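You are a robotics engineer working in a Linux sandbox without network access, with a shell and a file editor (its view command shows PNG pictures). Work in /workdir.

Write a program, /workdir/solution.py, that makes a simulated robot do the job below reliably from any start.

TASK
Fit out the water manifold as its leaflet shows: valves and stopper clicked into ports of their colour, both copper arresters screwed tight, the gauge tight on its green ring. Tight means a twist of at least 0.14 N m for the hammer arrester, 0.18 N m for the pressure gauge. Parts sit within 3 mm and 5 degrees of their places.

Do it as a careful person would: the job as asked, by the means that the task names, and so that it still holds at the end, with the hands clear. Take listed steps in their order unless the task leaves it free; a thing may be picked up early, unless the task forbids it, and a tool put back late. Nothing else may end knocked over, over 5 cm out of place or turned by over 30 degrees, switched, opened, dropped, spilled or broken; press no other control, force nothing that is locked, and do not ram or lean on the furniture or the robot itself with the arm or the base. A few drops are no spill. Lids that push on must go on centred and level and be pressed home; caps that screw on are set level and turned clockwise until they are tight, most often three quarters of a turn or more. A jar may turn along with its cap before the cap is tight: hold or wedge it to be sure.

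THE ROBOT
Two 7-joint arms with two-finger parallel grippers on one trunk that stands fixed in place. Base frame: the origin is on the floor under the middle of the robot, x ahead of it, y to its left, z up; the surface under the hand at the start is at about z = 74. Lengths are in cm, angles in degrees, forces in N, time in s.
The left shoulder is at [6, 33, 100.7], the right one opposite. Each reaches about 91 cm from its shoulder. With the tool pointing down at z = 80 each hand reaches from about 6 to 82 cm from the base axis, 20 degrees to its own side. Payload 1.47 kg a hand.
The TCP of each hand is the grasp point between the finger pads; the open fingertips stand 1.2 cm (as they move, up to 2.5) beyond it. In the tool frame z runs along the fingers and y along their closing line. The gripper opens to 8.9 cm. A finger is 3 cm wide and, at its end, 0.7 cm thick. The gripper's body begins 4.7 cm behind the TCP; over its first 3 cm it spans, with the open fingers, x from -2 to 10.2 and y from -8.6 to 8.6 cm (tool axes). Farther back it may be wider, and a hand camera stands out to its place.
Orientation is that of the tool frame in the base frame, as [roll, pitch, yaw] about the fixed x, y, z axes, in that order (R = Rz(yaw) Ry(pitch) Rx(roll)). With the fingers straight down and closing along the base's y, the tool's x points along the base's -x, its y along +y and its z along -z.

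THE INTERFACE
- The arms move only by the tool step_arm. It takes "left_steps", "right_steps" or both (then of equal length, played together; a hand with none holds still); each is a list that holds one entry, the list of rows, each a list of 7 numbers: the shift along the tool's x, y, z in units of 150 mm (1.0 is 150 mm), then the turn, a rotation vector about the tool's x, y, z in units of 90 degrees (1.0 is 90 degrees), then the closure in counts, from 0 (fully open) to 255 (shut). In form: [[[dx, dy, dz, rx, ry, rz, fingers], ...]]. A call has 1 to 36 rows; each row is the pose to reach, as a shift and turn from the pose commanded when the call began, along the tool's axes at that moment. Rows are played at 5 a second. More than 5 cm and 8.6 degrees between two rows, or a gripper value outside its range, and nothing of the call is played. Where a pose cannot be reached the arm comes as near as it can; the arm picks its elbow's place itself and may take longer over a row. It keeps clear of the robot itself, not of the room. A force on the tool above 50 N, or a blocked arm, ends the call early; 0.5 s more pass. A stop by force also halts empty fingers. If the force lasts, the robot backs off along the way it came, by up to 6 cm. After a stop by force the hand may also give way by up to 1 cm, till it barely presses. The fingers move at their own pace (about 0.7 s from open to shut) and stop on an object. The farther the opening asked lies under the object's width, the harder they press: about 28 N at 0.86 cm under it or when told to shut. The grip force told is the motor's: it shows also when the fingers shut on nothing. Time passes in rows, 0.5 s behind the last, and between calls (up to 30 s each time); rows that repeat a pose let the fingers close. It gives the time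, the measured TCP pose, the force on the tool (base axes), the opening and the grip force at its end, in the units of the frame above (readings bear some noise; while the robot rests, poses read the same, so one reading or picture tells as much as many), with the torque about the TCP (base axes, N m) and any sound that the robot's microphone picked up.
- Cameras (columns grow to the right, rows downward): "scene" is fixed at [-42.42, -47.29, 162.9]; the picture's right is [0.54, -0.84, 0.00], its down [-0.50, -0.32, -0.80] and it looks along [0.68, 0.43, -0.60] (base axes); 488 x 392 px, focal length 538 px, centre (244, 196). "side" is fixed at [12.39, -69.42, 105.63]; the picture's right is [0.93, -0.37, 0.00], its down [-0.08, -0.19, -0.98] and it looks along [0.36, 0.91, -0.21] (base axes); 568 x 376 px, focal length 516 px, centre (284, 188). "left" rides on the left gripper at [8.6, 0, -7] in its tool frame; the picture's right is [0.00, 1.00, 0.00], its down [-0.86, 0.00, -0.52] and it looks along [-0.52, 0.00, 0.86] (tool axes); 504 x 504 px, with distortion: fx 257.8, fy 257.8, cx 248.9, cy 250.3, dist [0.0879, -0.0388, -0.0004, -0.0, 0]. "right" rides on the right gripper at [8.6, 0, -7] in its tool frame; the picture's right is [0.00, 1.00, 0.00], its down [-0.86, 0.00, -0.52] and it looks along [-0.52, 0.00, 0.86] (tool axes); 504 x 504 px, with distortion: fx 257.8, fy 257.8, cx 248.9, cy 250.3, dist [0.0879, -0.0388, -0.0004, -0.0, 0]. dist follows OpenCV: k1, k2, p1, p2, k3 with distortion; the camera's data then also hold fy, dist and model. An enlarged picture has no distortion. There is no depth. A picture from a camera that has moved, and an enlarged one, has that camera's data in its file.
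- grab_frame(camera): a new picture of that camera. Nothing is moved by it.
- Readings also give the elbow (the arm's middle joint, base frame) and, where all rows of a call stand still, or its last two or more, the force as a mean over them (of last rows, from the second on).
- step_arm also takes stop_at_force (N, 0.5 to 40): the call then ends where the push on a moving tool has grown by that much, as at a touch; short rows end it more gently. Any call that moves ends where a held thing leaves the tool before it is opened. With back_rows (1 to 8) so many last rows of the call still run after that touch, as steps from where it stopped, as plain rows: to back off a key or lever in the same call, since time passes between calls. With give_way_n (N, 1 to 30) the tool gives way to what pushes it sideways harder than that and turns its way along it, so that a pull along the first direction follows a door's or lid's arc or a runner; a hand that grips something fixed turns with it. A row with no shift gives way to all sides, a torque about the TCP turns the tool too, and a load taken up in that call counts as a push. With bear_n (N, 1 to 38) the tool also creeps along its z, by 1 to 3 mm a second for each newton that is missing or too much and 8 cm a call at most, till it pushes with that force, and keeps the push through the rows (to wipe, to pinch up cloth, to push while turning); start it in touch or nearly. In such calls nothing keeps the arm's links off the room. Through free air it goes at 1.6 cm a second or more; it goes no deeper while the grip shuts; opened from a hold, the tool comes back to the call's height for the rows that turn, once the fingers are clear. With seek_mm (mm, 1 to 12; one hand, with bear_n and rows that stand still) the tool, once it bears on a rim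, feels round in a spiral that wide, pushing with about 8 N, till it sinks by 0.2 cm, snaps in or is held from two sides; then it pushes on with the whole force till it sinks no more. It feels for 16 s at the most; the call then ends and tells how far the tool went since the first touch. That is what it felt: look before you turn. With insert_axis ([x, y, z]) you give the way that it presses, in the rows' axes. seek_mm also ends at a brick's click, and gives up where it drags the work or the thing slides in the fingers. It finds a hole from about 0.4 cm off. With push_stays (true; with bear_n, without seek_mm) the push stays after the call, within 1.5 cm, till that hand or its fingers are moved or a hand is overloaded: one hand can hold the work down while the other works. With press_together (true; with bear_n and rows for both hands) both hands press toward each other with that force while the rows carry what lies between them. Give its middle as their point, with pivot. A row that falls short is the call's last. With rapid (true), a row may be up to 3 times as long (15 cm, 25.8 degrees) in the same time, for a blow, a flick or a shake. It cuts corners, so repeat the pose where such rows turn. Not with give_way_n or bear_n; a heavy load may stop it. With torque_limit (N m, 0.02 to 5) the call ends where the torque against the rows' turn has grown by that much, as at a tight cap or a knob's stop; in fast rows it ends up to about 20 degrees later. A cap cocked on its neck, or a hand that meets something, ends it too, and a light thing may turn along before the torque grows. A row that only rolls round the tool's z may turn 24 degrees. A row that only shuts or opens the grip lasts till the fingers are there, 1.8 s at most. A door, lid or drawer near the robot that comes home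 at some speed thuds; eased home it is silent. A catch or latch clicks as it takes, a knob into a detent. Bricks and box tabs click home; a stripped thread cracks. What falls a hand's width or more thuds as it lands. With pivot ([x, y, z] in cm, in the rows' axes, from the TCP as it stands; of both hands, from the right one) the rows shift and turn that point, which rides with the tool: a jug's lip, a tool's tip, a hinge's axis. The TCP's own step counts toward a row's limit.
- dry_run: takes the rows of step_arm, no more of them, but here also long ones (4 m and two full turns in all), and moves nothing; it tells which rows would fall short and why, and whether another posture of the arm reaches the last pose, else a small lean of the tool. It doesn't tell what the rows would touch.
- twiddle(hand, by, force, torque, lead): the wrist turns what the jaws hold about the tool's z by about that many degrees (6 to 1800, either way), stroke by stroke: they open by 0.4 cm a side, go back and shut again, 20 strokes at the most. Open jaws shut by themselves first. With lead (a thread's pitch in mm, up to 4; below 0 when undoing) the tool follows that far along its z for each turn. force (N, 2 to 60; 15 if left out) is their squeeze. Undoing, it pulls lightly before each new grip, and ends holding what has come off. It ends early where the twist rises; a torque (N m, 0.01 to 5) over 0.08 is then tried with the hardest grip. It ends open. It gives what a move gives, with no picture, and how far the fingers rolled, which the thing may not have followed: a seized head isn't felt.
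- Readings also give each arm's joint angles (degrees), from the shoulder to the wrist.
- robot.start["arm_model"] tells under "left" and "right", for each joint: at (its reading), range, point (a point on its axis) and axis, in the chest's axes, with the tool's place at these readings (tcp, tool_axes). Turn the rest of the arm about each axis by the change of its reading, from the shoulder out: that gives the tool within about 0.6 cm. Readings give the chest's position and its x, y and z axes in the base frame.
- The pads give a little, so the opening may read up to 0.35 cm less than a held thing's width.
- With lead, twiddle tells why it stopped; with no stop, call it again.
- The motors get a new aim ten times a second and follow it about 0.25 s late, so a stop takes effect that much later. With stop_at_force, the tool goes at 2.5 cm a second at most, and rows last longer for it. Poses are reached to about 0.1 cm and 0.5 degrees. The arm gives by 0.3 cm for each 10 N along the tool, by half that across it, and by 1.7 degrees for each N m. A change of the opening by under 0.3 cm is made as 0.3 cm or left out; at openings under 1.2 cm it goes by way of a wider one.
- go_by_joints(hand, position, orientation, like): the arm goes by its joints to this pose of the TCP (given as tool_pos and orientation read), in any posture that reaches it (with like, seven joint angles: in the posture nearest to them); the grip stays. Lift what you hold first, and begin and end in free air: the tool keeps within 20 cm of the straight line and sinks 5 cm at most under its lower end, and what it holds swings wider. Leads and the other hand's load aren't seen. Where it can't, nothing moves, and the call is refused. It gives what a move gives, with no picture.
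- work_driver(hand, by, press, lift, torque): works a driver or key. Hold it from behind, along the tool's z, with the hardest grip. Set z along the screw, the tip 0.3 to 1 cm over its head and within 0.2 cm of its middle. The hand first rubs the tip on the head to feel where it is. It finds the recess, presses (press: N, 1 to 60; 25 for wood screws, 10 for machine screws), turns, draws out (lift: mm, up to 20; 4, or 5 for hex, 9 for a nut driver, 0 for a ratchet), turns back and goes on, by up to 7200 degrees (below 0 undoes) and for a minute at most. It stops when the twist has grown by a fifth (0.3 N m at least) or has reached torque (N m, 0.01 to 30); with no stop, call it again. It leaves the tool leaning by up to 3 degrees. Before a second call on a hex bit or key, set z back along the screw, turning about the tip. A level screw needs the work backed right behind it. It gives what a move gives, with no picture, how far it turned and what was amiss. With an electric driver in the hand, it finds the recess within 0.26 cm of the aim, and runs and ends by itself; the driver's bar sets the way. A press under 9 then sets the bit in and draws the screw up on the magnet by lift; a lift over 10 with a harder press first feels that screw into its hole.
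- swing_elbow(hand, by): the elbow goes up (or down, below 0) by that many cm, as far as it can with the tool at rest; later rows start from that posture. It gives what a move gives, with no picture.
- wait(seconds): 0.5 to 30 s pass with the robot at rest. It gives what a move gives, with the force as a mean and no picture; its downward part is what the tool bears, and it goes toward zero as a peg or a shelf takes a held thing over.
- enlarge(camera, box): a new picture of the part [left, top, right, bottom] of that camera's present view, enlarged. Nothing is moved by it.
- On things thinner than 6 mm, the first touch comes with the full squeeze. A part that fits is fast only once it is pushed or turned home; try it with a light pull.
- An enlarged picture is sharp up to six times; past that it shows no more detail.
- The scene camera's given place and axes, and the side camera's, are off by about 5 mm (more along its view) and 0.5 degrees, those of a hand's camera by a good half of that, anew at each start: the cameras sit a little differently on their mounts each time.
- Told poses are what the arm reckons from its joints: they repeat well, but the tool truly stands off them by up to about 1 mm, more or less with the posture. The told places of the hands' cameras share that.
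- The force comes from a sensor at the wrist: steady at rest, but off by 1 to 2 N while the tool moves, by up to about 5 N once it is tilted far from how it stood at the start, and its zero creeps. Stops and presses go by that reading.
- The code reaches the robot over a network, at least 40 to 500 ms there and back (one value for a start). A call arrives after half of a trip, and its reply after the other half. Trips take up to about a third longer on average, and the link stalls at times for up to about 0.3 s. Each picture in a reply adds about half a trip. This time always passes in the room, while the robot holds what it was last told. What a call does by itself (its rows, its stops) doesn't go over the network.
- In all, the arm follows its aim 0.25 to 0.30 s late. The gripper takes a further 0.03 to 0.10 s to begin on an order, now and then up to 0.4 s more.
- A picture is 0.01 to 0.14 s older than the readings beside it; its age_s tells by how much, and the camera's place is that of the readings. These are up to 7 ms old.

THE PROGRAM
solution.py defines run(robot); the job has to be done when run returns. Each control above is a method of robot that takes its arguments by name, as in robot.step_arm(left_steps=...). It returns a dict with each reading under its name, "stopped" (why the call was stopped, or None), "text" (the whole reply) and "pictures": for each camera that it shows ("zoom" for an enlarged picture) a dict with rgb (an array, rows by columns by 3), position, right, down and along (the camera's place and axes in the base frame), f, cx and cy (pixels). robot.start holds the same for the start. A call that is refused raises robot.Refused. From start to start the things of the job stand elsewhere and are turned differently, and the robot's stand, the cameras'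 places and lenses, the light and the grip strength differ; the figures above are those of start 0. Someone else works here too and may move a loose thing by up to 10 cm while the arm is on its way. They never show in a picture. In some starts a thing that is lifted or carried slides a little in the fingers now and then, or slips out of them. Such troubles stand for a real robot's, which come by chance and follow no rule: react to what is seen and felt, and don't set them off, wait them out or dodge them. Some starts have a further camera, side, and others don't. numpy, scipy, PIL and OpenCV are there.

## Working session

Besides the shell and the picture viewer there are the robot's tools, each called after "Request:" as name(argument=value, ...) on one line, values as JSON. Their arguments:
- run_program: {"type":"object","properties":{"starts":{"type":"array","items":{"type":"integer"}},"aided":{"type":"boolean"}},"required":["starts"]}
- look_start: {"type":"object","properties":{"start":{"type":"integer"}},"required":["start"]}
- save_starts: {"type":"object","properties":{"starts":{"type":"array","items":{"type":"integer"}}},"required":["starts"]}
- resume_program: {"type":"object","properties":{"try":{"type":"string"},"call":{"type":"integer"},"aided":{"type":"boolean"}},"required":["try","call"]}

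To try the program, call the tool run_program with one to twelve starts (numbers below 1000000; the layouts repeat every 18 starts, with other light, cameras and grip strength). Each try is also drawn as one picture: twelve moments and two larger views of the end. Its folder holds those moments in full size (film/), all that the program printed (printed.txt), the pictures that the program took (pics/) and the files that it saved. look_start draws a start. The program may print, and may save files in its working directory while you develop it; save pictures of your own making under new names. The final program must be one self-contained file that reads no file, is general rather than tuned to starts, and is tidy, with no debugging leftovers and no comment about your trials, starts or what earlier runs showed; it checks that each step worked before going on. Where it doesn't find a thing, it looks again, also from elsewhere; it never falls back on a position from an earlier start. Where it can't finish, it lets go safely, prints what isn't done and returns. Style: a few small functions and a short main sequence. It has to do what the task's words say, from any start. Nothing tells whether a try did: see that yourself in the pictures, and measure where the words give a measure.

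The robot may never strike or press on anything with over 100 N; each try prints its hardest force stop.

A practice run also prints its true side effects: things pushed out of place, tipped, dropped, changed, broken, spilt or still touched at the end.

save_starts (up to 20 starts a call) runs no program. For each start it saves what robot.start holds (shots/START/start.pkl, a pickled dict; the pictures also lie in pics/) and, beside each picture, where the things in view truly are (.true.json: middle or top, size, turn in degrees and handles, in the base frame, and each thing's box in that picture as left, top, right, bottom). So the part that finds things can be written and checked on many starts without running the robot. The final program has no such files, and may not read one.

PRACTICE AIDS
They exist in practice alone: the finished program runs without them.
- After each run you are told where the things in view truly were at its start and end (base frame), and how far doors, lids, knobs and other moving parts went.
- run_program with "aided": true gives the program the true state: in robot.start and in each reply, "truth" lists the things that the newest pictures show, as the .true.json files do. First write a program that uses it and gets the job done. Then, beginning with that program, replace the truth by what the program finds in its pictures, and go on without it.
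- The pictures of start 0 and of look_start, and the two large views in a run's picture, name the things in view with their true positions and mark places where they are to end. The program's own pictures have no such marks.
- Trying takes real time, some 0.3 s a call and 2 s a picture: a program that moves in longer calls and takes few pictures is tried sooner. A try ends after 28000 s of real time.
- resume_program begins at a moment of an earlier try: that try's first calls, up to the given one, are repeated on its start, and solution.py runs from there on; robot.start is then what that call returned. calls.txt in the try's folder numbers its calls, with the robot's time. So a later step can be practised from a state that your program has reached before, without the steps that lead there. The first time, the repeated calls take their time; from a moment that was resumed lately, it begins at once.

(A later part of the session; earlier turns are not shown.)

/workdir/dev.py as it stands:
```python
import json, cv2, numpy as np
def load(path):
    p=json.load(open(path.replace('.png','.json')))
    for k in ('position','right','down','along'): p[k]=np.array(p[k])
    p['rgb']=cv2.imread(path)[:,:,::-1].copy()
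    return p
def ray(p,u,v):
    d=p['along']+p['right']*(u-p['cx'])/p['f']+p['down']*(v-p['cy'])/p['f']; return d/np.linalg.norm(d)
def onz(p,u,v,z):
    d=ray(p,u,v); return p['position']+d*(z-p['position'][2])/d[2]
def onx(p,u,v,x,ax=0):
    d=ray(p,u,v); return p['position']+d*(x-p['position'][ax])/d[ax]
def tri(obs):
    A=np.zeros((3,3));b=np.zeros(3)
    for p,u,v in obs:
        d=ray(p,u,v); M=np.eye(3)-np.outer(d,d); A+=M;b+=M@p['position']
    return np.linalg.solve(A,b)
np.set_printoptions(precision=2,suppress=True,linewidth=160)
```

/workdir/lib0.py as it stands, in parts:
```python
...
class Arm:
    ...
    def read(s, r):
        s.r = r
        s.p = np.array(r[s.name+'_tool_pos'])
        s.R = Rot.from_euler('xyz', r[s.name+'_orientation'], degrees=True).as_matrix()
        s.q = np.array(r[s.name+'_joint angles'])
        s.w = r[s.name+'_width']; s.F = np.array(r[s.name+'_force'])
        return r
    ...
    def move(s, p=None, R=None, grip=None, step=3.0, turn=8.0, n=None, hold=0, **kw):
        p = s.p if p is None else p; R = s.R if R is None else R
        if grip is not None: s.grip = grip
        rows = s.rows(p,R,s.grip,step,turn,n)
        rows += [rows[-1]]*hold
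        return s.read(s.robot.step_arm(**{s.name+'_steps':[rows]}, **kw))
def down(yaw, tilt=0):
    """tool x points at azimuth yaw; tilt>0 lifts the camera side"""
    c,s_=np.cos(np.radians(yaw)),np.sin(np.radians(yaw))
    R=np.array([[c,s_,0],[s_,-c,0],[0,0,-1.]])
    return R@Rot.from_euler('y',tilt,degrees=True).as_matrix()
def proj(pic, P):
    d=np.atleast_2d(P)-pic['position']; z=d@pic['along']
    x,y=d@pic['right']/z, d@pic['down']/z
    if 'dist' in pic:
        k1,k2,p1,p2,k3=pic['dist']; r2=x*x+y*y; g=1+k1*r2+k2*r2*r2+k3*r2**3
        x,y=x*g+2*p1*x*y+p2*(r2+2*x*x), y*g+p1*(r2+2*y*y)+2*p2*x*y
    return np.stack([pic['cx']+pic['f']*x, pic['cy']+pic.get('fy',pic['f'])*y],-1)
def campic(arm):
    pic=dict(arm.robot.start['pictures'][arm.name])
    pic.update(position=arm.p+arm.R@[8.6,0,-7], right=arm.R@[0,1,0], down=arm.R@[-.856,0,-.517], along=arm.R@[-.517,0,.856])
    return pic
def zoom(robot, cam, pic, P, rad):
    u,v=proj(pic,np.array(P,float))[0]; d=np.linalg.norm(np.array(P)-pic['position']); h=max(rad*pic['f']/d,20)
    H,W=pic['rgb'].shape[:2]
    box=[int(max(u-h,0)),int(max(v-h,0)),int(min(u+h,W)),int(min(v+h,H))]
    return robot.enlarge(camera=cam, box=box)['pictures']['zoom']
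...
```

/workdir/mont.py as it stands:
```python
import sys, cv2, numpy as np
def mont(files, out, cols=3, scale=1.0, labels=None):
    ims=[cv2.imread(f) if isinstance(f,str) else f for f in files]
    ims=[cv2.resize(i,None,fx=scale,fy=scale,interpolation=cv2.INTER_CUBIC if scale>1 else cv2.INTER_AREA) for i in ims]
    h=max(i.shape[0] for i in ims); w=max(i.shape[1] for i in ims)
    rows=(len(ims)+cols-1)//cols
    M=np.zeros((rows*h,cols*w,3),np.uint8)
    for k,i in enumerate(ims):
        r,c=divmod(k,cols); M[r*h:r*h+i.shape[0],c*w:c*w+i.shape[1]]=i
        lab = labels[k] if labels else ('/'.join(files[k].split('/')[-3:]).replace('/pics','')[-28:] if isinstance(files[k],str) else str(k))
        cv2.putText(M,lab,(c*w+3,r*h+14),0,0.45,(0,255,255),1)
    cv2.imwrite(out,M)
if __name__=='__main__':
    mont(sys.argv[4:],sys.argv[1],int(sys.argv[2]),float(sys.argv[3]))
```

View /workdir/tmp/a.png

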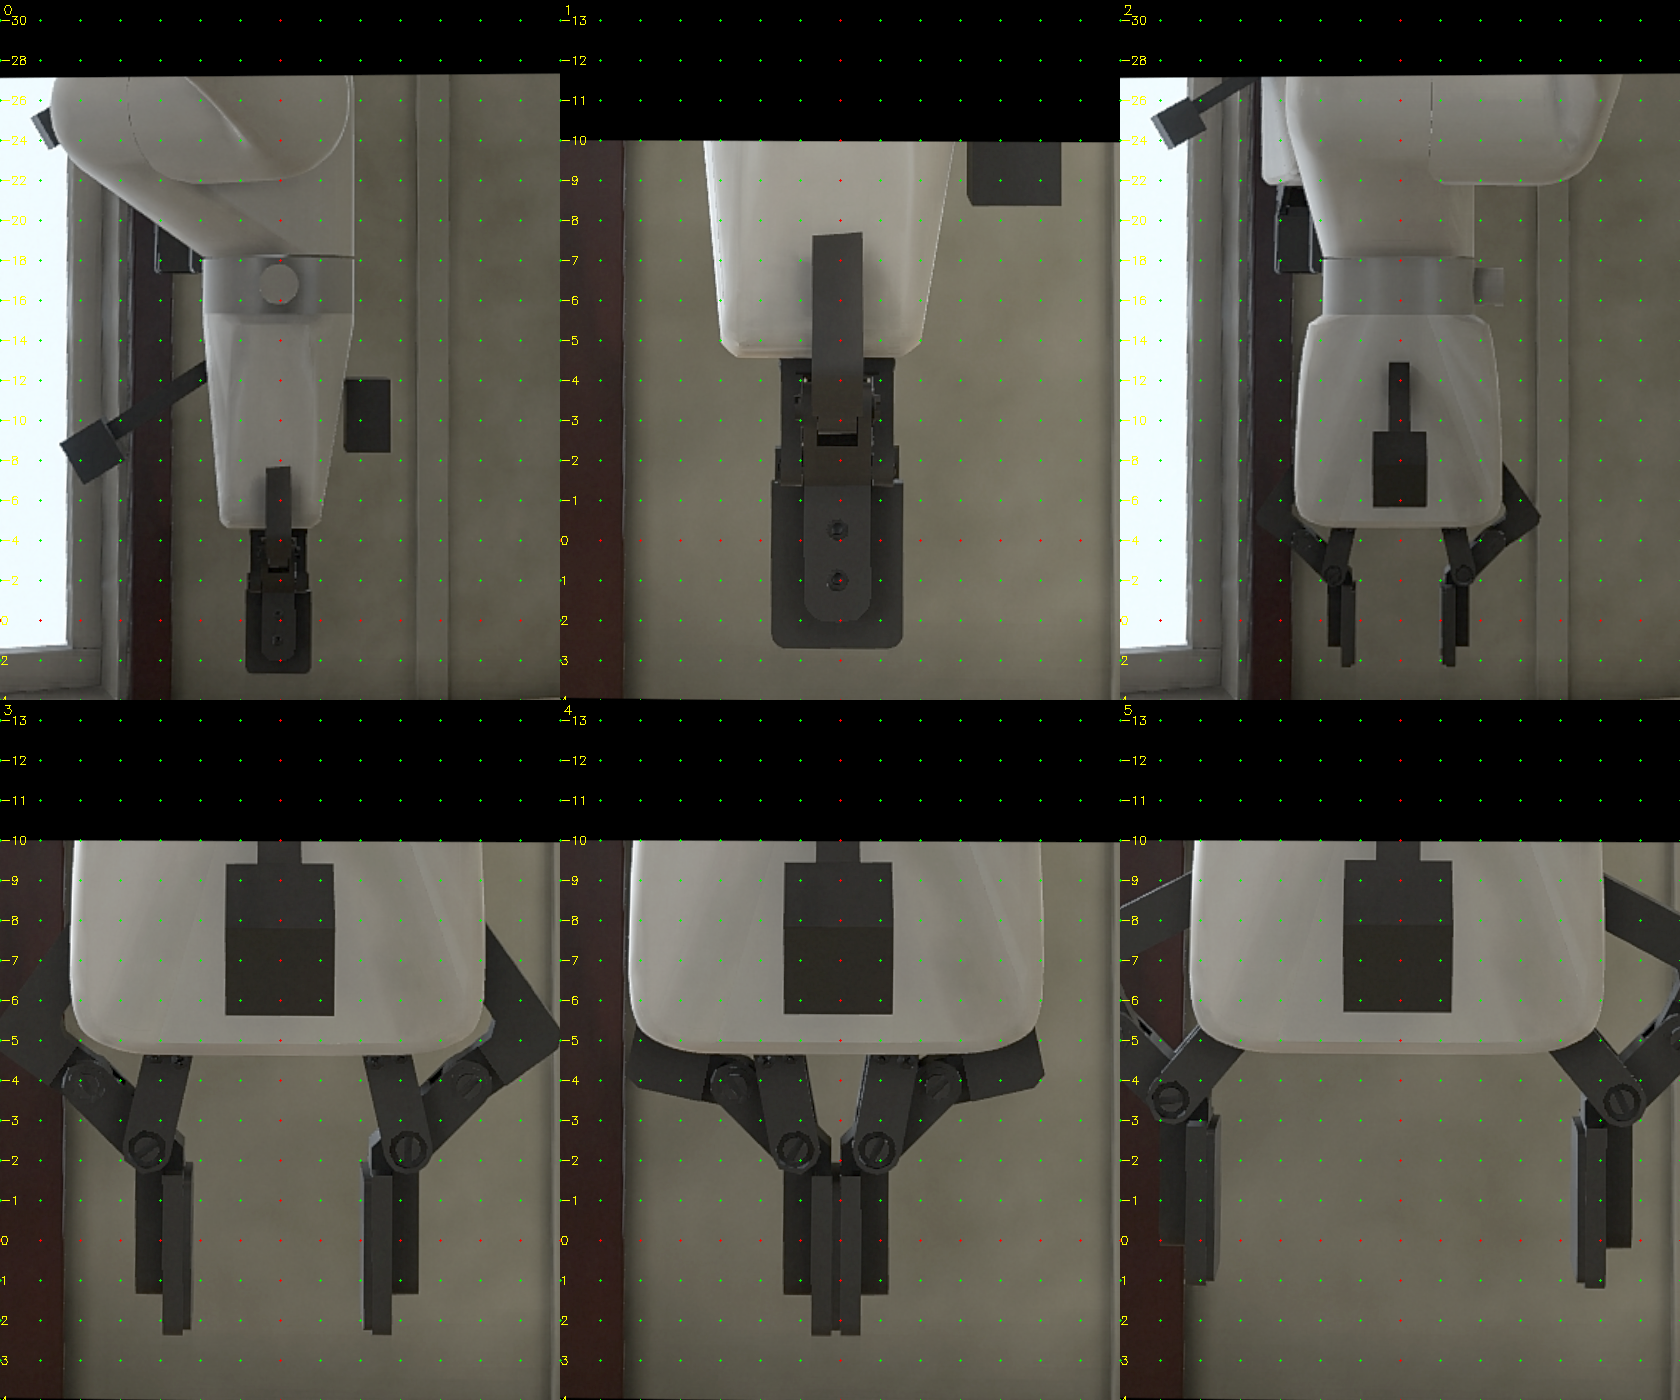

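```bash
cd /workdir; python3 - <<'EOF'
from dev import *
from lib0 import proj
from mont import mont
import glob,pickle
ims=[]
for s in range(18):
    blk=[33.3,18.5]; lf=None
    for f in glob.glob(f'shots/{s}/pics/*.true.json'):
        for t in json.load(open(f))['things']:
            if t['name']=='valve block': blk=t['centre'][:2]
            if t['name']=='leaflet': lf=t
    off=np.array([blk[0]-33.3,blk[1]-18.5,0]); 
    pts=np.array([[47.65,y,79.6] for y in (-3.6,1.6,7.35,12.55,17.75,22.95)]+[[54.4,y,79.6] for y in (1.6,7.35,12.55,17.75,22.95)])+off
    dl=np.hypot(pts[:,0]-6,pts[:,1]-33); dr=np.hypot(pts[:,0]-6,pts[:,1]+33)
    print(s,off[:2],np.minimum(dl,dr).max().round(1), dl.max().round(1), lf and (np.array(lf['centre'])-off,lf['yaw']))
    p=load(f'shots/{s}/pics/000_scene.png'); uv=proj(p,pts); im=p['rgb'][:,:,::-1].copy()
    im=cv2.resize(im,None,fx=2,fy=2)
    for u,v in uv*2: cv2.circle(im,(int(u),int(v)),2,(0,255,0),-1)
    c=(uv.mean(0)*2).astype(int); im=np.pad(im,((200,200),(200,200),(0,0)))
    if s in (1,5,6,10,11,16): ims.append(im[c[1]+40:c[1]+360,c[0]+40:c[0]+360])
mont(ims,'tmp/a.png',3)
EOF
```

```text
0 [0. 0.] 57.7 57.7 None
1 [5. 0.] 61.9 61.9 None
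2 [5. 0.] 61.9 61.9 None
3 [0. 0.] 57.7 57.7 None
4 [-5.  5.] 50.8 50.8 (array([76.8,  6. , 87.3]), -97.0)
5 [10.  0.] 66.3 66.3 None
6 [15.  5.] 68.7 68.7 None
7 [0. 0.] 57.7 57.7 None
8 [0. 0.] 57.7 57.7 None
9 [0. 0.] 57.7 57.7 None
10 [ 0. 10.] 52.9 52.9 (array([75.5, 11.4, 87.3]), -83.0)
11 [10.  5.] 64.1 64.1 None
12 [-5.  0.] 53.6 53.6 (array([75.8,  1.2, 87.3]), -103.0)
13 [-5.  5.] 50.8 50.8 None
14 [-5.  5.] 50.8 50.8 (array([75.5, -1.1, 87.3]), -78.0)
15 [10.  0.] 66.3 66.3 None
16 [20.  0.] 75.3 75.3 None
17 [10.  0.] 66.3 66.3 None
```

View /workdir/tmp/a.png

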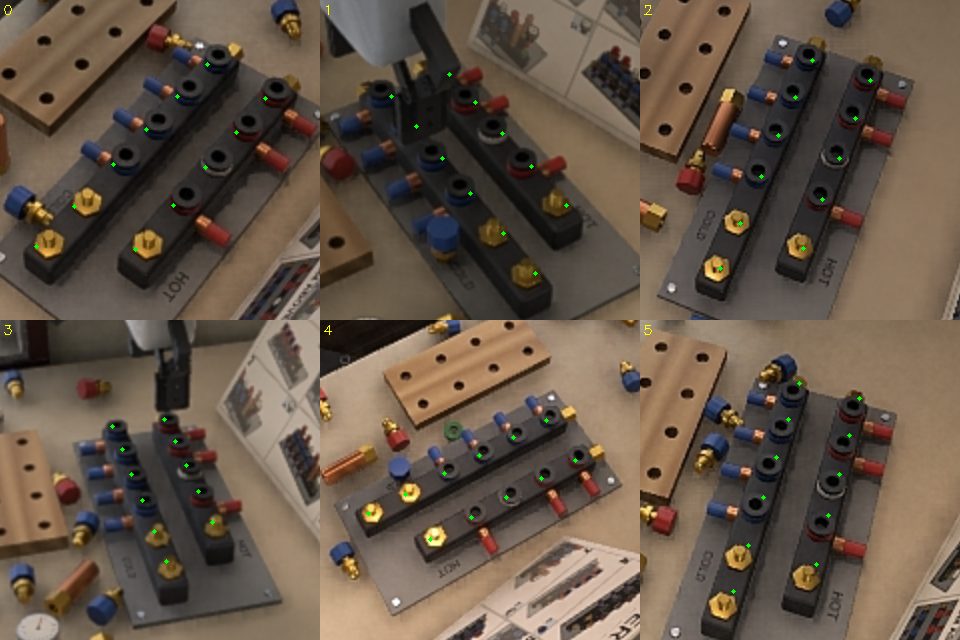

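```bash
cd /workdir; cat >> lib0.py <<'EOF'
class Kin:
    def __init__(s, start, name):
        m=start['arm_model'][name]; C=np.array(start['chest axes']).T; o=np.array(start['chest position'])
        s.at=np.radians(m['at']); s.lim=np.radians(m['range'])
        s.point=np.array(m['point'])@C.T+o; s.axis=np.array(m['axis'])@C.T
        s.axis/=np.linalg.norm(s.axis,axis=1)[:,None]
        s.tcp=C@m['tcp']+o; s.tool=C@np.array(m['tool_axes']).T
    def fk(s,q):
        n=len(q); R=np.tile(np.eye(3),(n,1,1)); t=np.zeros((n,3)); P=[];A=[]
        for i in range(7):
            P.append(R@s.point[i]+t); A.append(R@s.axis[i])
            R=R@Rot.from_rotvec(np.outer(q[:,i]-s.at[i],s.axis[i])).as_matrix()
            t=P[-1]-R@s.point[i]
        return R@s.tcp+t, R@s.tool, np.stack(P,1), np.stack(A,1)
    def ik(s,p,R,seed=None,iters=60):
        p=np.atleast_2d(p); R=R.reshape(-1,3,3); n=len(p)
        w=p-R[:,:,2]*24.7-s.point[0]
        q=np.tile(np.radians([0,10,0,100,0,60,0.]),(n,1)); q[:,0]=np.arctan2(w[:,1],w[:,0])*s.axis[0,2]
        if seed is not None: q=np.atleast_2d(seed).copy()
        for it in range(iters):
            P,Rq,pts,ax=s.fk(q)
            e=np.hstack([(p-P)/30,Rot.from_matrix(R@Rq.transpose(0,2,1)).as_rotvec()])
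            J=np.concatenate([np.cross(ax,P[:,None]-pts)/30,ax],2).transpose(0,2,1)
            pull=-q*[0,0,.3,0,.1,0,0]*(it<iters-10)
            pull+=np.clip(q,s.lim[:,0]+.3,s.lim[:,1]-.3)-q if it<iters-10 else 0
            e2=e-(J@pull[...,None])[...,0]
            dq=pull+(J.transpose(0,2,1)@np.linalg.solve(J@J.transpose(0,2,1)+1e-3*np.eye(6),e2[...,None]))[...,0]
            q=q+dq/np.maximum(1,np.abs(dq).max(1,keepdims=True)/.4)
            q[:,6]=(q[:,6]+np.pi)%(2*np.pi)-np.pi
            q=np.clip(q,s.lim[:,0]+.03,s.lim[:,1]-.03) if it>=iters-10 else q
        return q,np.linalg.norm(e,axis=1)
def goto(arm,p,R):
    k=Kin(arm.robot.start0 if hasattr(arm.robot,'start0') else arm.robot.start,arm.name)
    q,e=k.ik(np.array(p,float),R)
    r=arm.read(arm.robot.go_by_joints(hand=arm.name,position=list(map(float,p)),orientation=list(map(float,Rot.from_matrix(R).as_euler('xyz',degrees=True))),like=list(map(float,np.degrees(q[0])))))
    print('goto',np.round(p,2),np.degrees(q[0]).round(0),e.round(4),'->',arm.p,arm.q,r['time'],r['stopped'])
    return r
def brief(arm,tag=''):
    r=arm.r; extra={k:v for k,v in r.items() if not k.startswith(('left_','right_','chest','left j','right j')) and k not in('text','pictures','truth','time','stopped')}
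    print(tag,'t',r['time'],'p',arm.p,'o',r[arm.name+'_orientation'],'F',arm.F,'T',r[arm.name+'_ft_torque'],'w',arm.w,'g',r[arm.name+'_finger_force'],'stop:',r['stopped'],extra)
def counts(w): return int(np.clip(round(255-w*255/8.88),0,255))
def truth(r,name,near):
    c=[t for t in r.get('truth',[]) if name in t['name']]
    t=min(c,key=lambda t:np.linalg.norm(np.array(t['centre'])-near)) if c else None
    return t and (t['centre'],t['tilt'],t['yaw'],t['foot_top_z'])
EOF
cat > e1.py <<'EOF'
def run(robot):
    L,Rr=Arm(robot,'left'),Arm(robot,'right')
    sp=robot.start['pictures']['side']
    goto(Rr,[35,-40,110],down(90))
    hd=-24; a=np.array([np.cos(np.radians(hd)),np.sin(np.radians(hd)),0])
    knob=np.array([27.1,1.6,75.35])-1.4*a
    R=down(hd,45); kt=np.array([-.7,0,1.55]); p=knob-R@kt
    print(R,p)
    L.move(grip=counts(4.4))
    goto(L,p+[0,0,20],R)
    L.move(p+[0,0,4],R,hold=2); brief(L,'hover')
    robot.grab_frame(camera='left')
    L.move(p,R,step=1,stop_at_force=8,hold=2); brief(L,'down')
    L.move(grip=255); brief(L,'close')
    L.move(p+[0,0,20],R); brief(L,'up')
    z=zoom(robot,'left',campic(L),L.p+L.R@(kt+[1,0,1]),4)
    port=np.array([47.65,12.55,79.6])
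    R=down(160,-45); p=port+[0,0,3.75]-R@kt
    goto(L,p+[0,0,15],R)
    L.move(p+[0,0,1],R,hold=2); L.move(p+[0,0,1],R,hold=2); brief(L,'over')
    z=zoom(robot,'left',campic(L),port+[0,0,2],4)
    r=robot.enlarge(camera='side',box=[250,190,370,290]); print(truth(r,'valve c',port))
    for dz in np.arange(0.4,-2.5,-.25):
        L.move(p+[0,0,dz],R,hold=2); brief(L,f'dz {dz:.2f}')
        if L.F[2]>30: break
    r=robot.enlarge(camera='side',box=[250,190,370,290]); print(truth(r,'valve c',port))
    L.move(grip=counts(4.2)); brief(L,'open')
    L.move(L.p+[0,0,8]); brief(L,'up')
    r=robot.enlarge(camera='side',box=[250,190,370,290]); print(truth(r,'valve c',port))
EOF
cat lib0.py e1.py > solution.py
```

```text
(no output)
```

Request:
run_program(starts=[0], aided=true)

```text
start 0: the program crashed; ended at 0 s after 0 calls; force stops 0; side effects: none; picture: runs/006_start0/film.png
truly, at the start (base frame, cm): sealing ring middle [30.8, -13.1, 74.4], turned 144.0 degrees; valve cartridge middle [40.9, 19.7, 75.4], turned -76.0 degrees; valve cartridge middle [44.1, -2.5, 77.1], turned -22.0 degrees; valve cartridge middle [38.8, -16.1, 75.3], turned 87.0 degrees; blanking stopper middle [48.5, 41.6, 75.2], turned 160.0 degrees; valve cartridge middle [36.5, 42.7, 75.3], turned 47.0 degrees; valve cartridge middle [23.8, 24.1, 75.4], turned 159.0 degrees; valve cartridge middle [27.1, 1.6, 75.4], turned -24.0 degrees; valve cartridge middle [40.7, 14.4, 75.3], turned 157.0 degrees; hammer arrester middle [43.1, -9.8, 75.3], turned -137.0 degrees; hammer arrester middle [53.2, 36.2, 75.3], turned -84.0 degrees; pressure gauge middle [35.1, 0.8, 76.2], turned -156.0 degrees; key tin middle [55.0, -34.0, 74.8], turned -87.0 degrees; green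 mailer left inner wall middle [40.0, -34.1, 74.1], turned to 0.0 degrees (shut 90.0, open 0.0); green mailer left wall top middle [40.0, -37.5, 74.1], turned to 0.0 degrees (shut 90.0, open 0.0); green mailer left back ear middle [48.9, -41.9, 74.1], turned to 0.0 degrees (shut 90.0, open 0.0)
truly, at the end (base frame, cm): sealing ring middle [30.8, -13.1, 74.4], turned 144.0 degrees; valve cartridge middle [40.9, 19.7, 75.4], turned -76.0 degrees; valve cartridge middle [44.1, -2.5, 77.1], turned -22.0 degrees; valve cartridge middle [38.8, -16.1, 75.3], turned 87.0 degrees; blanking stopper middle [48.5, 41.6, 75.2], turned 160.0 degrees; valve cartridge middle [36.5, 42.7, 75.3], turned 47.0 degrees; valve cartridge middle [23.8, 24.1, 75.4], turned 159.0 degrees; valve cartridge middle [27.1, 1.6, 75.4], turned -24.0 degrees; valve cartridge middle [40.7, 14.4, 75.3], turned 157.0 degrees; hammer arrester middle [43.1, -9.8, 75.3], turned -137.0 degrees; hammer arrester middle [53.2, 36.2, 75.3], turned -84.0 degrees; pressure gauge middle [35.1, 0.8, 76.2], turned -156.0 degrees; key tin middle [55.0, -34.0, 74.8], turned -87.0 degrees; green mailer left inner wall middle [40.0, -34.1, 74.1], turned to 0.0 degrees (shut 90.0, open 0.0); green mailer left wall top middle [40.0, -37.5, 74.1], turned to 0.0 degrees (shut 90.0, open 0.0); green mailer left back ear middle [48.9, -41.9, 74.1], turned to 0.0 degrees (shut 90.0, open 0.0)
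truly, parts that move: green mailer left inner wall turns from 90 (shut) to 0 (open) degrees: 0 at the start, 0 to 0 on the way, 0 at the end; green mailer left wall top turns from 90 (shut) to 0 (open) degrees: 0 at the start, 0 to 0 on the way, 0 at the end; green mailer left back ear turns from 90 (shut) to 0 (open) degrees: 0 at the start, 0 to 0 on the way, 0 at the end
Traceback (most recent call last):
  File "solution.py", line 97, in run
    goto(Rr,[35,-40,110],down(90))
    ~~~~^^^^^^^^^^^^^^^^^^^^^^^^^^
  File "solution.py", line 81, in goto
    k=Kin(arm.robot.start0 if hasattr(arm.robot,'start0') else arm.robot.start,arm.name)
  File "solution.py", line 51, in __init__
    m=start['arm_model'][name]; C=np.array(start['chest axes']).T; o=np.array(start['chest position'])
      ~~~~~^^^^^^^^^^^^^
TypeError: 'function' object is not subscriptable
```

```bash
cd /workdir; sed -i "s/k=Kin(arm.robot.start0 if hasattr(arm.robot,'start0') else arm.robot.start,arm.name)/k=Kin(arm.robot.start,arm.name)/" lib0.py; cat lib0.py e1.py > solution.py
```

```text
(no output)
```

Request:
run_program(starts=[0], aided=true)

```text
start 0: the program ran to its end; ended at 48 s after 30 calls; force stops 1, the hardest at 50 N; side effects: none; picture: runs/007_start0/film.png
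truly, at the start (base frame, cm): sealing ring middle [30.8, -13.1, 74.4], turned 144.0 degrees; valve cartridge middle [40.9, 19.7, 75.4], turned -76.0 degrees; valve cartridge middle [44.1, -2.5, 77.1], turned -22.0 degrees; valve cartridge middle [38.8, -16.1, 75.3], turned 87.0 degrees; blanking stopper middle [48.5, 41.6, 75.2], turned 160.0 degrees; valve cartridge middle [36.5, 42.7, 75.3], turned 47.0 degrees; valve cartridge middle [23.8, 24.1, 75.4], turned 159.0 degrees; valve cartridge middle [27.1, 1.6, 75.4], turned -24.0 degrees; valve cartridge middle [40.7, 14.4, 75.3], turned 157.0 degrees; hammer arrester middle [43.1, -9.8, 75.3], turned -137.0 degrees; hammer arrester middle [53.2, 36.2, 75.3], turned -84.0 degrees; pressure gauge middle [35.1, 0.8, 76.2], turned -156.0 degrees; key tin middle [55.0, -34.0, 74.8], turned -87.0 degrees; green mailer left inner wall middle [40.0, -34.1, 74.1], turned to 0.0 degrees (shut 90.0, open 0.0); green mailer left wall top middle [40.0, -37.5, 74.1], turned to 0.0 degrees (shut 90.0, open 0.0); green mailer left back ear middle [48.9, -41.9, 74.1], turned to 0.0 degrees (shut 90.0, open 0.0)
truly, at the end (base frame, cm): sealing ring middle [30.8, -13.1, 74.4], turned 144.0 degrees; valve cartridge middle [40.9, 19.7, 75.4], turned -76.0 degrees; valve cartridge middle [44.1, -2.5, 77.1], turned -22.0 degrees; valve cartridge middle [38.8, -16.1, 75.3], turned 87.0 degrees; blanking stopper middle [48.5, 41.6, 75.2], turned 160.0 degrees; valve cartridge middle [36.5, 42.7, 75.3], turned 47.0 degrees; valve cartridge middle [23.8, 24.1, 75.4], turned 159.0 degrees; valve cartridge middle [47.6, 12.6, 80.4], turned 149.0 degrees; valve cartridge middle [40.7, 14.4, 75.3], turned 157.0 degrees; hammer arrester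 middle [43.1, -9.8, 75.3], turned -137.0 degrees; hammer arrester middle [53.2, 36.2, 75.3], turned -84.0 degrees; pressure gauge middle [35.1, 0.8, 76.2], turned -156.0 degrees; valve block middle [33.3, 18.5, 75.0], turned -90.0 degrees; leaflet middle [78.0, 2.6, 87.3], turned -101.0 degrees; green mailer left front ear middle [31.0, -41.9, 74.1], turned to -0.0 degrees (shut 90.0, open 0.0); green mailer left outer wall middle [40.0, -41.0, 74.1], turned to -0.0 degrees (shut 90.0, open 0.0)
truly, parts that move: green mailer left inner wall turns from 90 (shut) to 0 (open) degrees: 0 at the start, 0 to 0 on the way, 0 at the end; green mailer left wall top turns from 90 (shut) to 0 (open) degrees: 0 at the start, 0 to 0 on the way, 0 at the end; green mailer left back ear turns from 90 (shut) to 0 (open) degrees: 0 at the start, 0 to 0 on the way, 0 at the end; green mailer left front ear turns from 90 (shut) to 0 (open) degrees: -0 at the start, -0 to -0 on the way, -0 at the end; green mailer left outer wall turns from 90 (shut) to 0 (open) degrees: -0 at the start, -0 to -0 on the way, -0 at the end
ar': '37 N', 'stops so far': 1}
dz -0.60 t 35.5 p [46.3  13.09 83.53] o [180.0, 45.1, 159.9] F [4.2 0.7 5.2] T [0.02, -0.04, -0.03] w 2.79 g 28.4 stop: None {'hardest press of base, trunk or arm so far': '37 N', 'stops so far': 1}
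dz -0.85 t 36.8 p [46.3  13.09 83.11] o [179.9, 45.4, 159.9] F [ 6.  -0.3  4.4] T [0.01, -0.09, 0.0] w 2.79 g 27.4 stop: None {'hardest press of base, trunk or arm so far': '37 N', 'stops so far': 1}
dz -1.10 t 38.1 p [46.31 13.09 82.96] o [-180.0, 45.2, 160.1] F [ 8.1 -0.3  6.2] T [-0.02, -0.16, -0.03] w 2.79 g 27.8 stop: None {'hardest press of base, trunk or arm so far': '37 N', 'stops so far': 1}
dz -1.35 t 39.4 p [46.27 13.08 82.9 ] o [-180.0, 45.6, 160.2] F [ 9.   0.6 10.7] T [0.02, -0.28, 0.01] w 2.79 g 27.7 stop: None {'hardest press of base, trunk or arm so far': '37 N', 'stops so far': 1}
dz -1.60 t 40.7 p [46.29 13.09 82.74] o [-179.8, 45.6, 160.3] F [ 7.7  2.2 19.2] T [0.02, -0.33, 0.0] w 2.79 g 27.8 stop: None {'hardest press of base, trunk or arm so far': '37 N', 'stops so far': 1}
dz -1.85 t 42.0 p [46.33 13.07 82.33] o [-179.9, 45.1, 160.1] F [ 8.5  2.4 22.3] T [0.04, -0.33, 0.03] w 2.79 g 28.0 stop: None {'heard': 'snap', 'hardest press of base, trunk or arm so far': '37 N', 'stops so far': 1}
dz -2.10 t 43.3 p [46.32 13.07 82.32] o [-179.9, 45.3, 160.2] F [ 9.3  4.5 29.1] T [-0.02, -0.34, 0.01] w 2.79 g 27.9 stop: None {'hardest press of base, trunk or arm so far': '37 N', 'stops so far': 1}
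dz -2.35 t 44.6 p [46.21 13.1  81.68] o [-179.8, 45.2, 160.3] F [ 9.3  3.8 32.8] T [-0.03, -0.31, 0.16] w 2.79 g 27.8 stop: None {'hardest press of base, trunk or arm so far': '37 N', 'stops so far': 1}
([47.6, 12.6, 80.4], 0, 149.0, [78.0, 82.7])
open t 45.8 p [45.22 13.42 80.71] o [179.5, 43.5, 159.4] F [0.5 1.9 2.8] T [0.03, 0.19, -0.1] w 3.96 g 3.6 stop: stopped in row 1 (left hand): the force on the tool passed its limit at 50 N (the readings are from after the stop); the commanded pose is now the measured one {'hardest press of base, trunk or arm so far': '37 N', 'stops so far': '2, the hardest at 50 N', 'stopped in row 1 (left hand)': 'the force on the tool passed its limit at 50 N (the readings are from after the stop); the commanded pose is now the measured one'}
up t 47.3 p [45.38 13.38 88.66] o [179.7, 43.4, 159.5] F [0.9 0.5 1.1] T [0.02, 0.2, -0.08] w 4.2 g 0.1 stop: None {'hardest press of base, trunk or arm so far': '37 N', 'stops so far': '2, the hardest at 50 N'}
([47.6, 12.6, 80.4], 0, 149.0, [78.0, 82.7])
```

```bash
cd /workdir; D=$(ls -d runs/* | tail -1); cat $D/printed.txt | cut -c1-260; python3 mont.py tmp/a.png 3 1 $(ls $D/pics/*.png | grep -v 000_)
```

```text
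goto [ 35 -40 110] [ -13.  -34.   -0.  126.   -0.   88. -104.] [0.] -> [ 34.99 -40.02 110.02] [ -12.4  -34.5   -0.9  126.    -0.4   88.4 -103.3] 3.0 None
[[ 0.64597419 -0.40673664  0.64597419]
 [-0.28760624 -0.91354546 -0.28760624]
 [ 0.70710678  0.         -0.70710678]] [25.2719583   2.4138966  76.94099026]
goto [25.27  2.41 96.94] [ 53. -44.  16. 166. -42.  28.  76.] [0.] -> [25.31  2.39 96.95] [ 51.1 -44.1  17.4 166.4 -39.9  27.3  74.4] 9.5 None
hover t 11.8 p [25.18  2.41 80.88] o [179.8, -45.0, -23.5] F [ 0.5 -0.1  1.1] T [0.09, 0.16, -0.01] w 4.41 g 0.0 stop: None {}
down t 14.8 p [25.29  2.43 76.98] o [179.9, -45.1, -24.0] F [0.6 0.2 1.1] T [0.07, 0.17, -0.03] w 4.41 g 0.0 stop: None {}
close t 16.4 p [25.29  2.43 76.98] o [179.9, -45.1, -24.0] F [0.7 0.3 1.3] T [0.08, 0.18, -0.04] w 2.85 g 28.0 stop: None {}
up t 18.5 p [25.26  2.41 96.93] o [-179.7, -44.8, -24.4] F [0.5 0.2 0.9] T [0.07, 0.18, -0.05] w 2.85 g 28.0 stop: None {}
goto [46.15 13.09 98.95] [  17.  -26.    8.  159.  -16.    2. -159.] [0.] -> [27.41  1.5  96.66] [ 56.6 -38.6   0.8 164.5 -29.3  21.   41.5] 21.8 stopped (left hand): the arm was blocked; the commanded pose is now the measured one
over t 28.4 p [46.17 13.09 84.94] o [-179.8, 44.9, 160.2] F [ 0.4 -0.1  0.8] T [0.09, 0.16, 0.0] w 2.79 g 28.1 stop: None {'hardest press of base, trunk or arm so far': '37 N', 'stops so far': 1}
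([47.4, 12.6, 83.0], 0, 150.0, [80.6, 85.3])
dz 0.40 t 30.3 p [46.07 13.03 84.44] o [179.6, 45.2, 159.8] F [0.4 0.3 0.8] T [0.06, 0.16, -0.04] w 2.79 g 28.1 stop: None {'hardest press of base, trunk or arm so far': '37 N', 'stops so far': 1}
dz 0.15 t 31.6 p [46.21 13.13 84.06] o [180.0, 45.0, 159.8] F [0.8 0.2 0.8] T [0.07, 0.2, -0.05] w 2.79 g 28.1 stop: None {'hardest press of base, trunk or arm so far': '37 N', 'stops so far': 1}
dz -0.10 t 32.9 p [46.07 13.16 83.9 ] o [180.0, 45.0, 159.8] F [0.4 0.1 2.2] T [0.05, 0.13, -0.04] w 2.79 g 27.8 stop: None {'hardest press of base, trunk or arm so far': '37 N', 'stops so far': 1}
dz -0.35 t 34.2 p [46.29 13.07 83.62] o [180.0, 45.3, 160.3] F [ 2.5 -0.5  3. ] T [0.06, 0.05, 0.01] w 2.79 g 28.3 stop: None {'hardest press of base, trunk or arm so far': '37 N', 'stops so far': 1}
dz -0.60 t 35.5 p [46.3  13.09 83.53] o [180.0, 45.1, 159.9] F [4.2 0.7 5.2] T [0.02, -0.04, -0.03] w 2.79 g 28.4 stop: None {'hardest press of base, trunk or arm so far': '37 N', 'stops so far': 1}
dz -0.85 t 36.8 p [46.3  13.09 83.11] o [179.9, 45.4, 159.9] F [ 6.  -0.3  4.4] T [0.01, -0.09, 0.0] w 2.79 g 27.4 stop: None {'hardest press of base, trunk or arm so far': '37 N', 'stops so far': 1}
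dz -1.10 t 38.1 p [46.31 13.09 82.96] o [-180.0, 45.2, 160.1] F [ 8.1 -0.3  6.2] T [-0.02, -0.16, -0.03] w 2.79 g 27.8 stop: None {'hardest press of base, trunk or arm so far': '37 N', 'stops so far': 1}
dz -1.35 t 39.4 p [46.27 13.08 82.9 ] o [-180.0, 45.6, 160.2] F [ 9.   0.6 10.7] T [0.02, -0.28, 0.01] w 2.79 g 27.7 stop: None {'hardest press of base, trunk or arm so far': '37 N', 'stops so far': 1}
dz -1.60 t 40.7 p [46.29 13.09 82.74] o [-179.8, 45.6, 160.3] F [ 7.7  2.2 19.2] T [0.02, -0.33, 0.0] w 2.79 g 27.8 stop: None {'hardest press of base, trunk or arm so far': '37 N', 'stops so far': 1}
dz -1.85 t 42.0 p [46.33 13.07 82.33] o [-179.9, 45.1, 160.1] F [ 8.5  2.4 22.3] T [0.04, -0.33, 0.03] w 2.79 g 28.0 stop: None {'heard': 'snap', 'hardest press of base, trunk or arm so far': '37 N', 'stops so far': 1}
dz -2.10 t 43.3 p [46.32 13.07 82.32] o [-179.9, 45.3, 160.2] F [ 9.3  4.5 29.1] T [-0.02, -0.34, 0.01] w 2.79 g 27.9 stop: None {'hardest press of base, trunk or arm so far': '37 N', 'stops so far': 1}
dz -2.35 t 44.6 p [46.21 13.1  81.68] o [-179.8, 45.2, 160.3] F [ 9.3  3.8 32.8] T [-0.03, -0.31, 0.16] w 2.79 g 27.8 stop: None {'hardest press of base, trunk or arm so far': '37 N', 'stops so far': 1}
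([47.6, 12.6, 80.4], 0, 149.0, [78.0, 82.7])
open t 45.8 p [45.22 13.42 80.71] o [179.5, 43.5, 159.4] F [0.5 1.9 2.8] T [0.03, 0.19, -0.1] w 3.96 g 3.6 stop: stopped in row 1 (left hand): the force on the tool passed its limit at 50 N (the readings are from after the stop); the commanded pose is now the 
up t 47.3 p [45.38 13.38 88.66] o [179.7, 43.4, 159.5] F [0.9 0.5 1.1] T [0.02, 0.2, -0.08] w 4.2 g 0.1 stop: None {'hardest press of base, trunk or arm so far': '37 N', 'stops so far': '2, the hardest at 50 N'}
([47.6, 12.6, 80.4], 0, 149.0, [78.0, 82.7])
```

View /workdir/tmp/a.png

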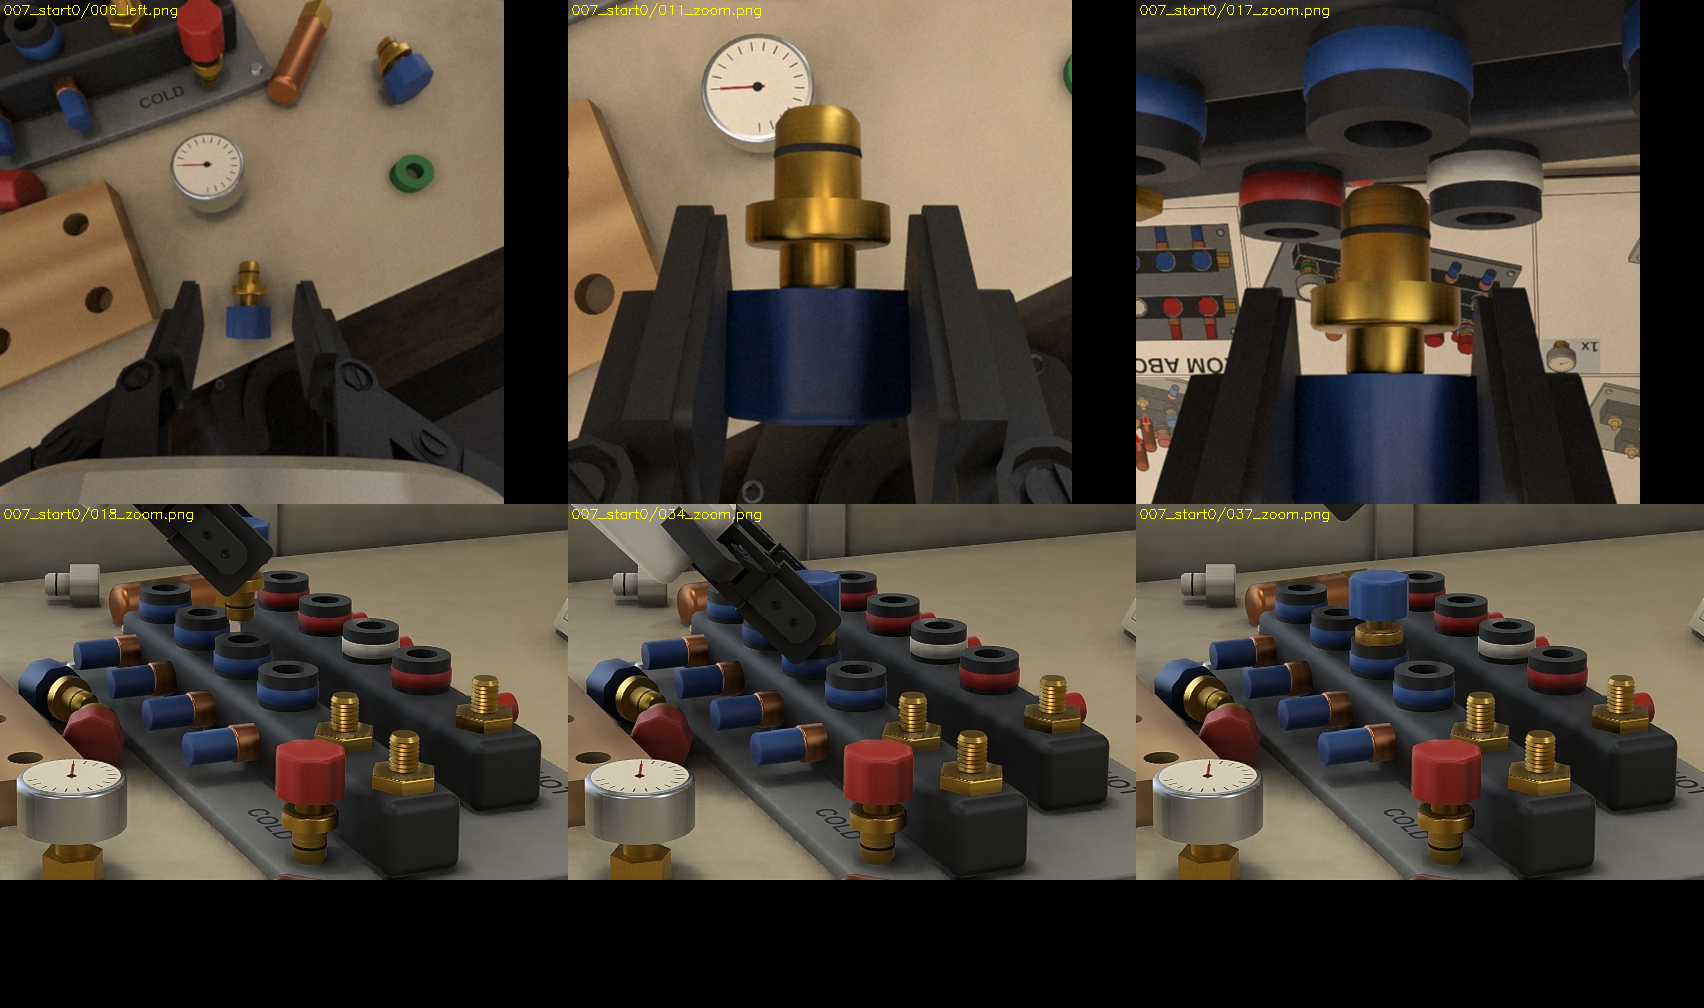

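```bash
cd /workdir; ls runs/007_start0/film; python3 mont.py tmp/a.png 3 1 runs/007_start0/film/0[345]*.png shots/{3,11,14}/pics/000_scene.png shots/{0,4,12}/pics/000_side.png
```

```text
00_0s.png
01_10s.png
02_10s.png
03_15s.png
04_22s.png
05_27s.png
06_27s.png
07_33s.png
08_38s.png
09_43s.png
10_43s.png
11_48s.png
```

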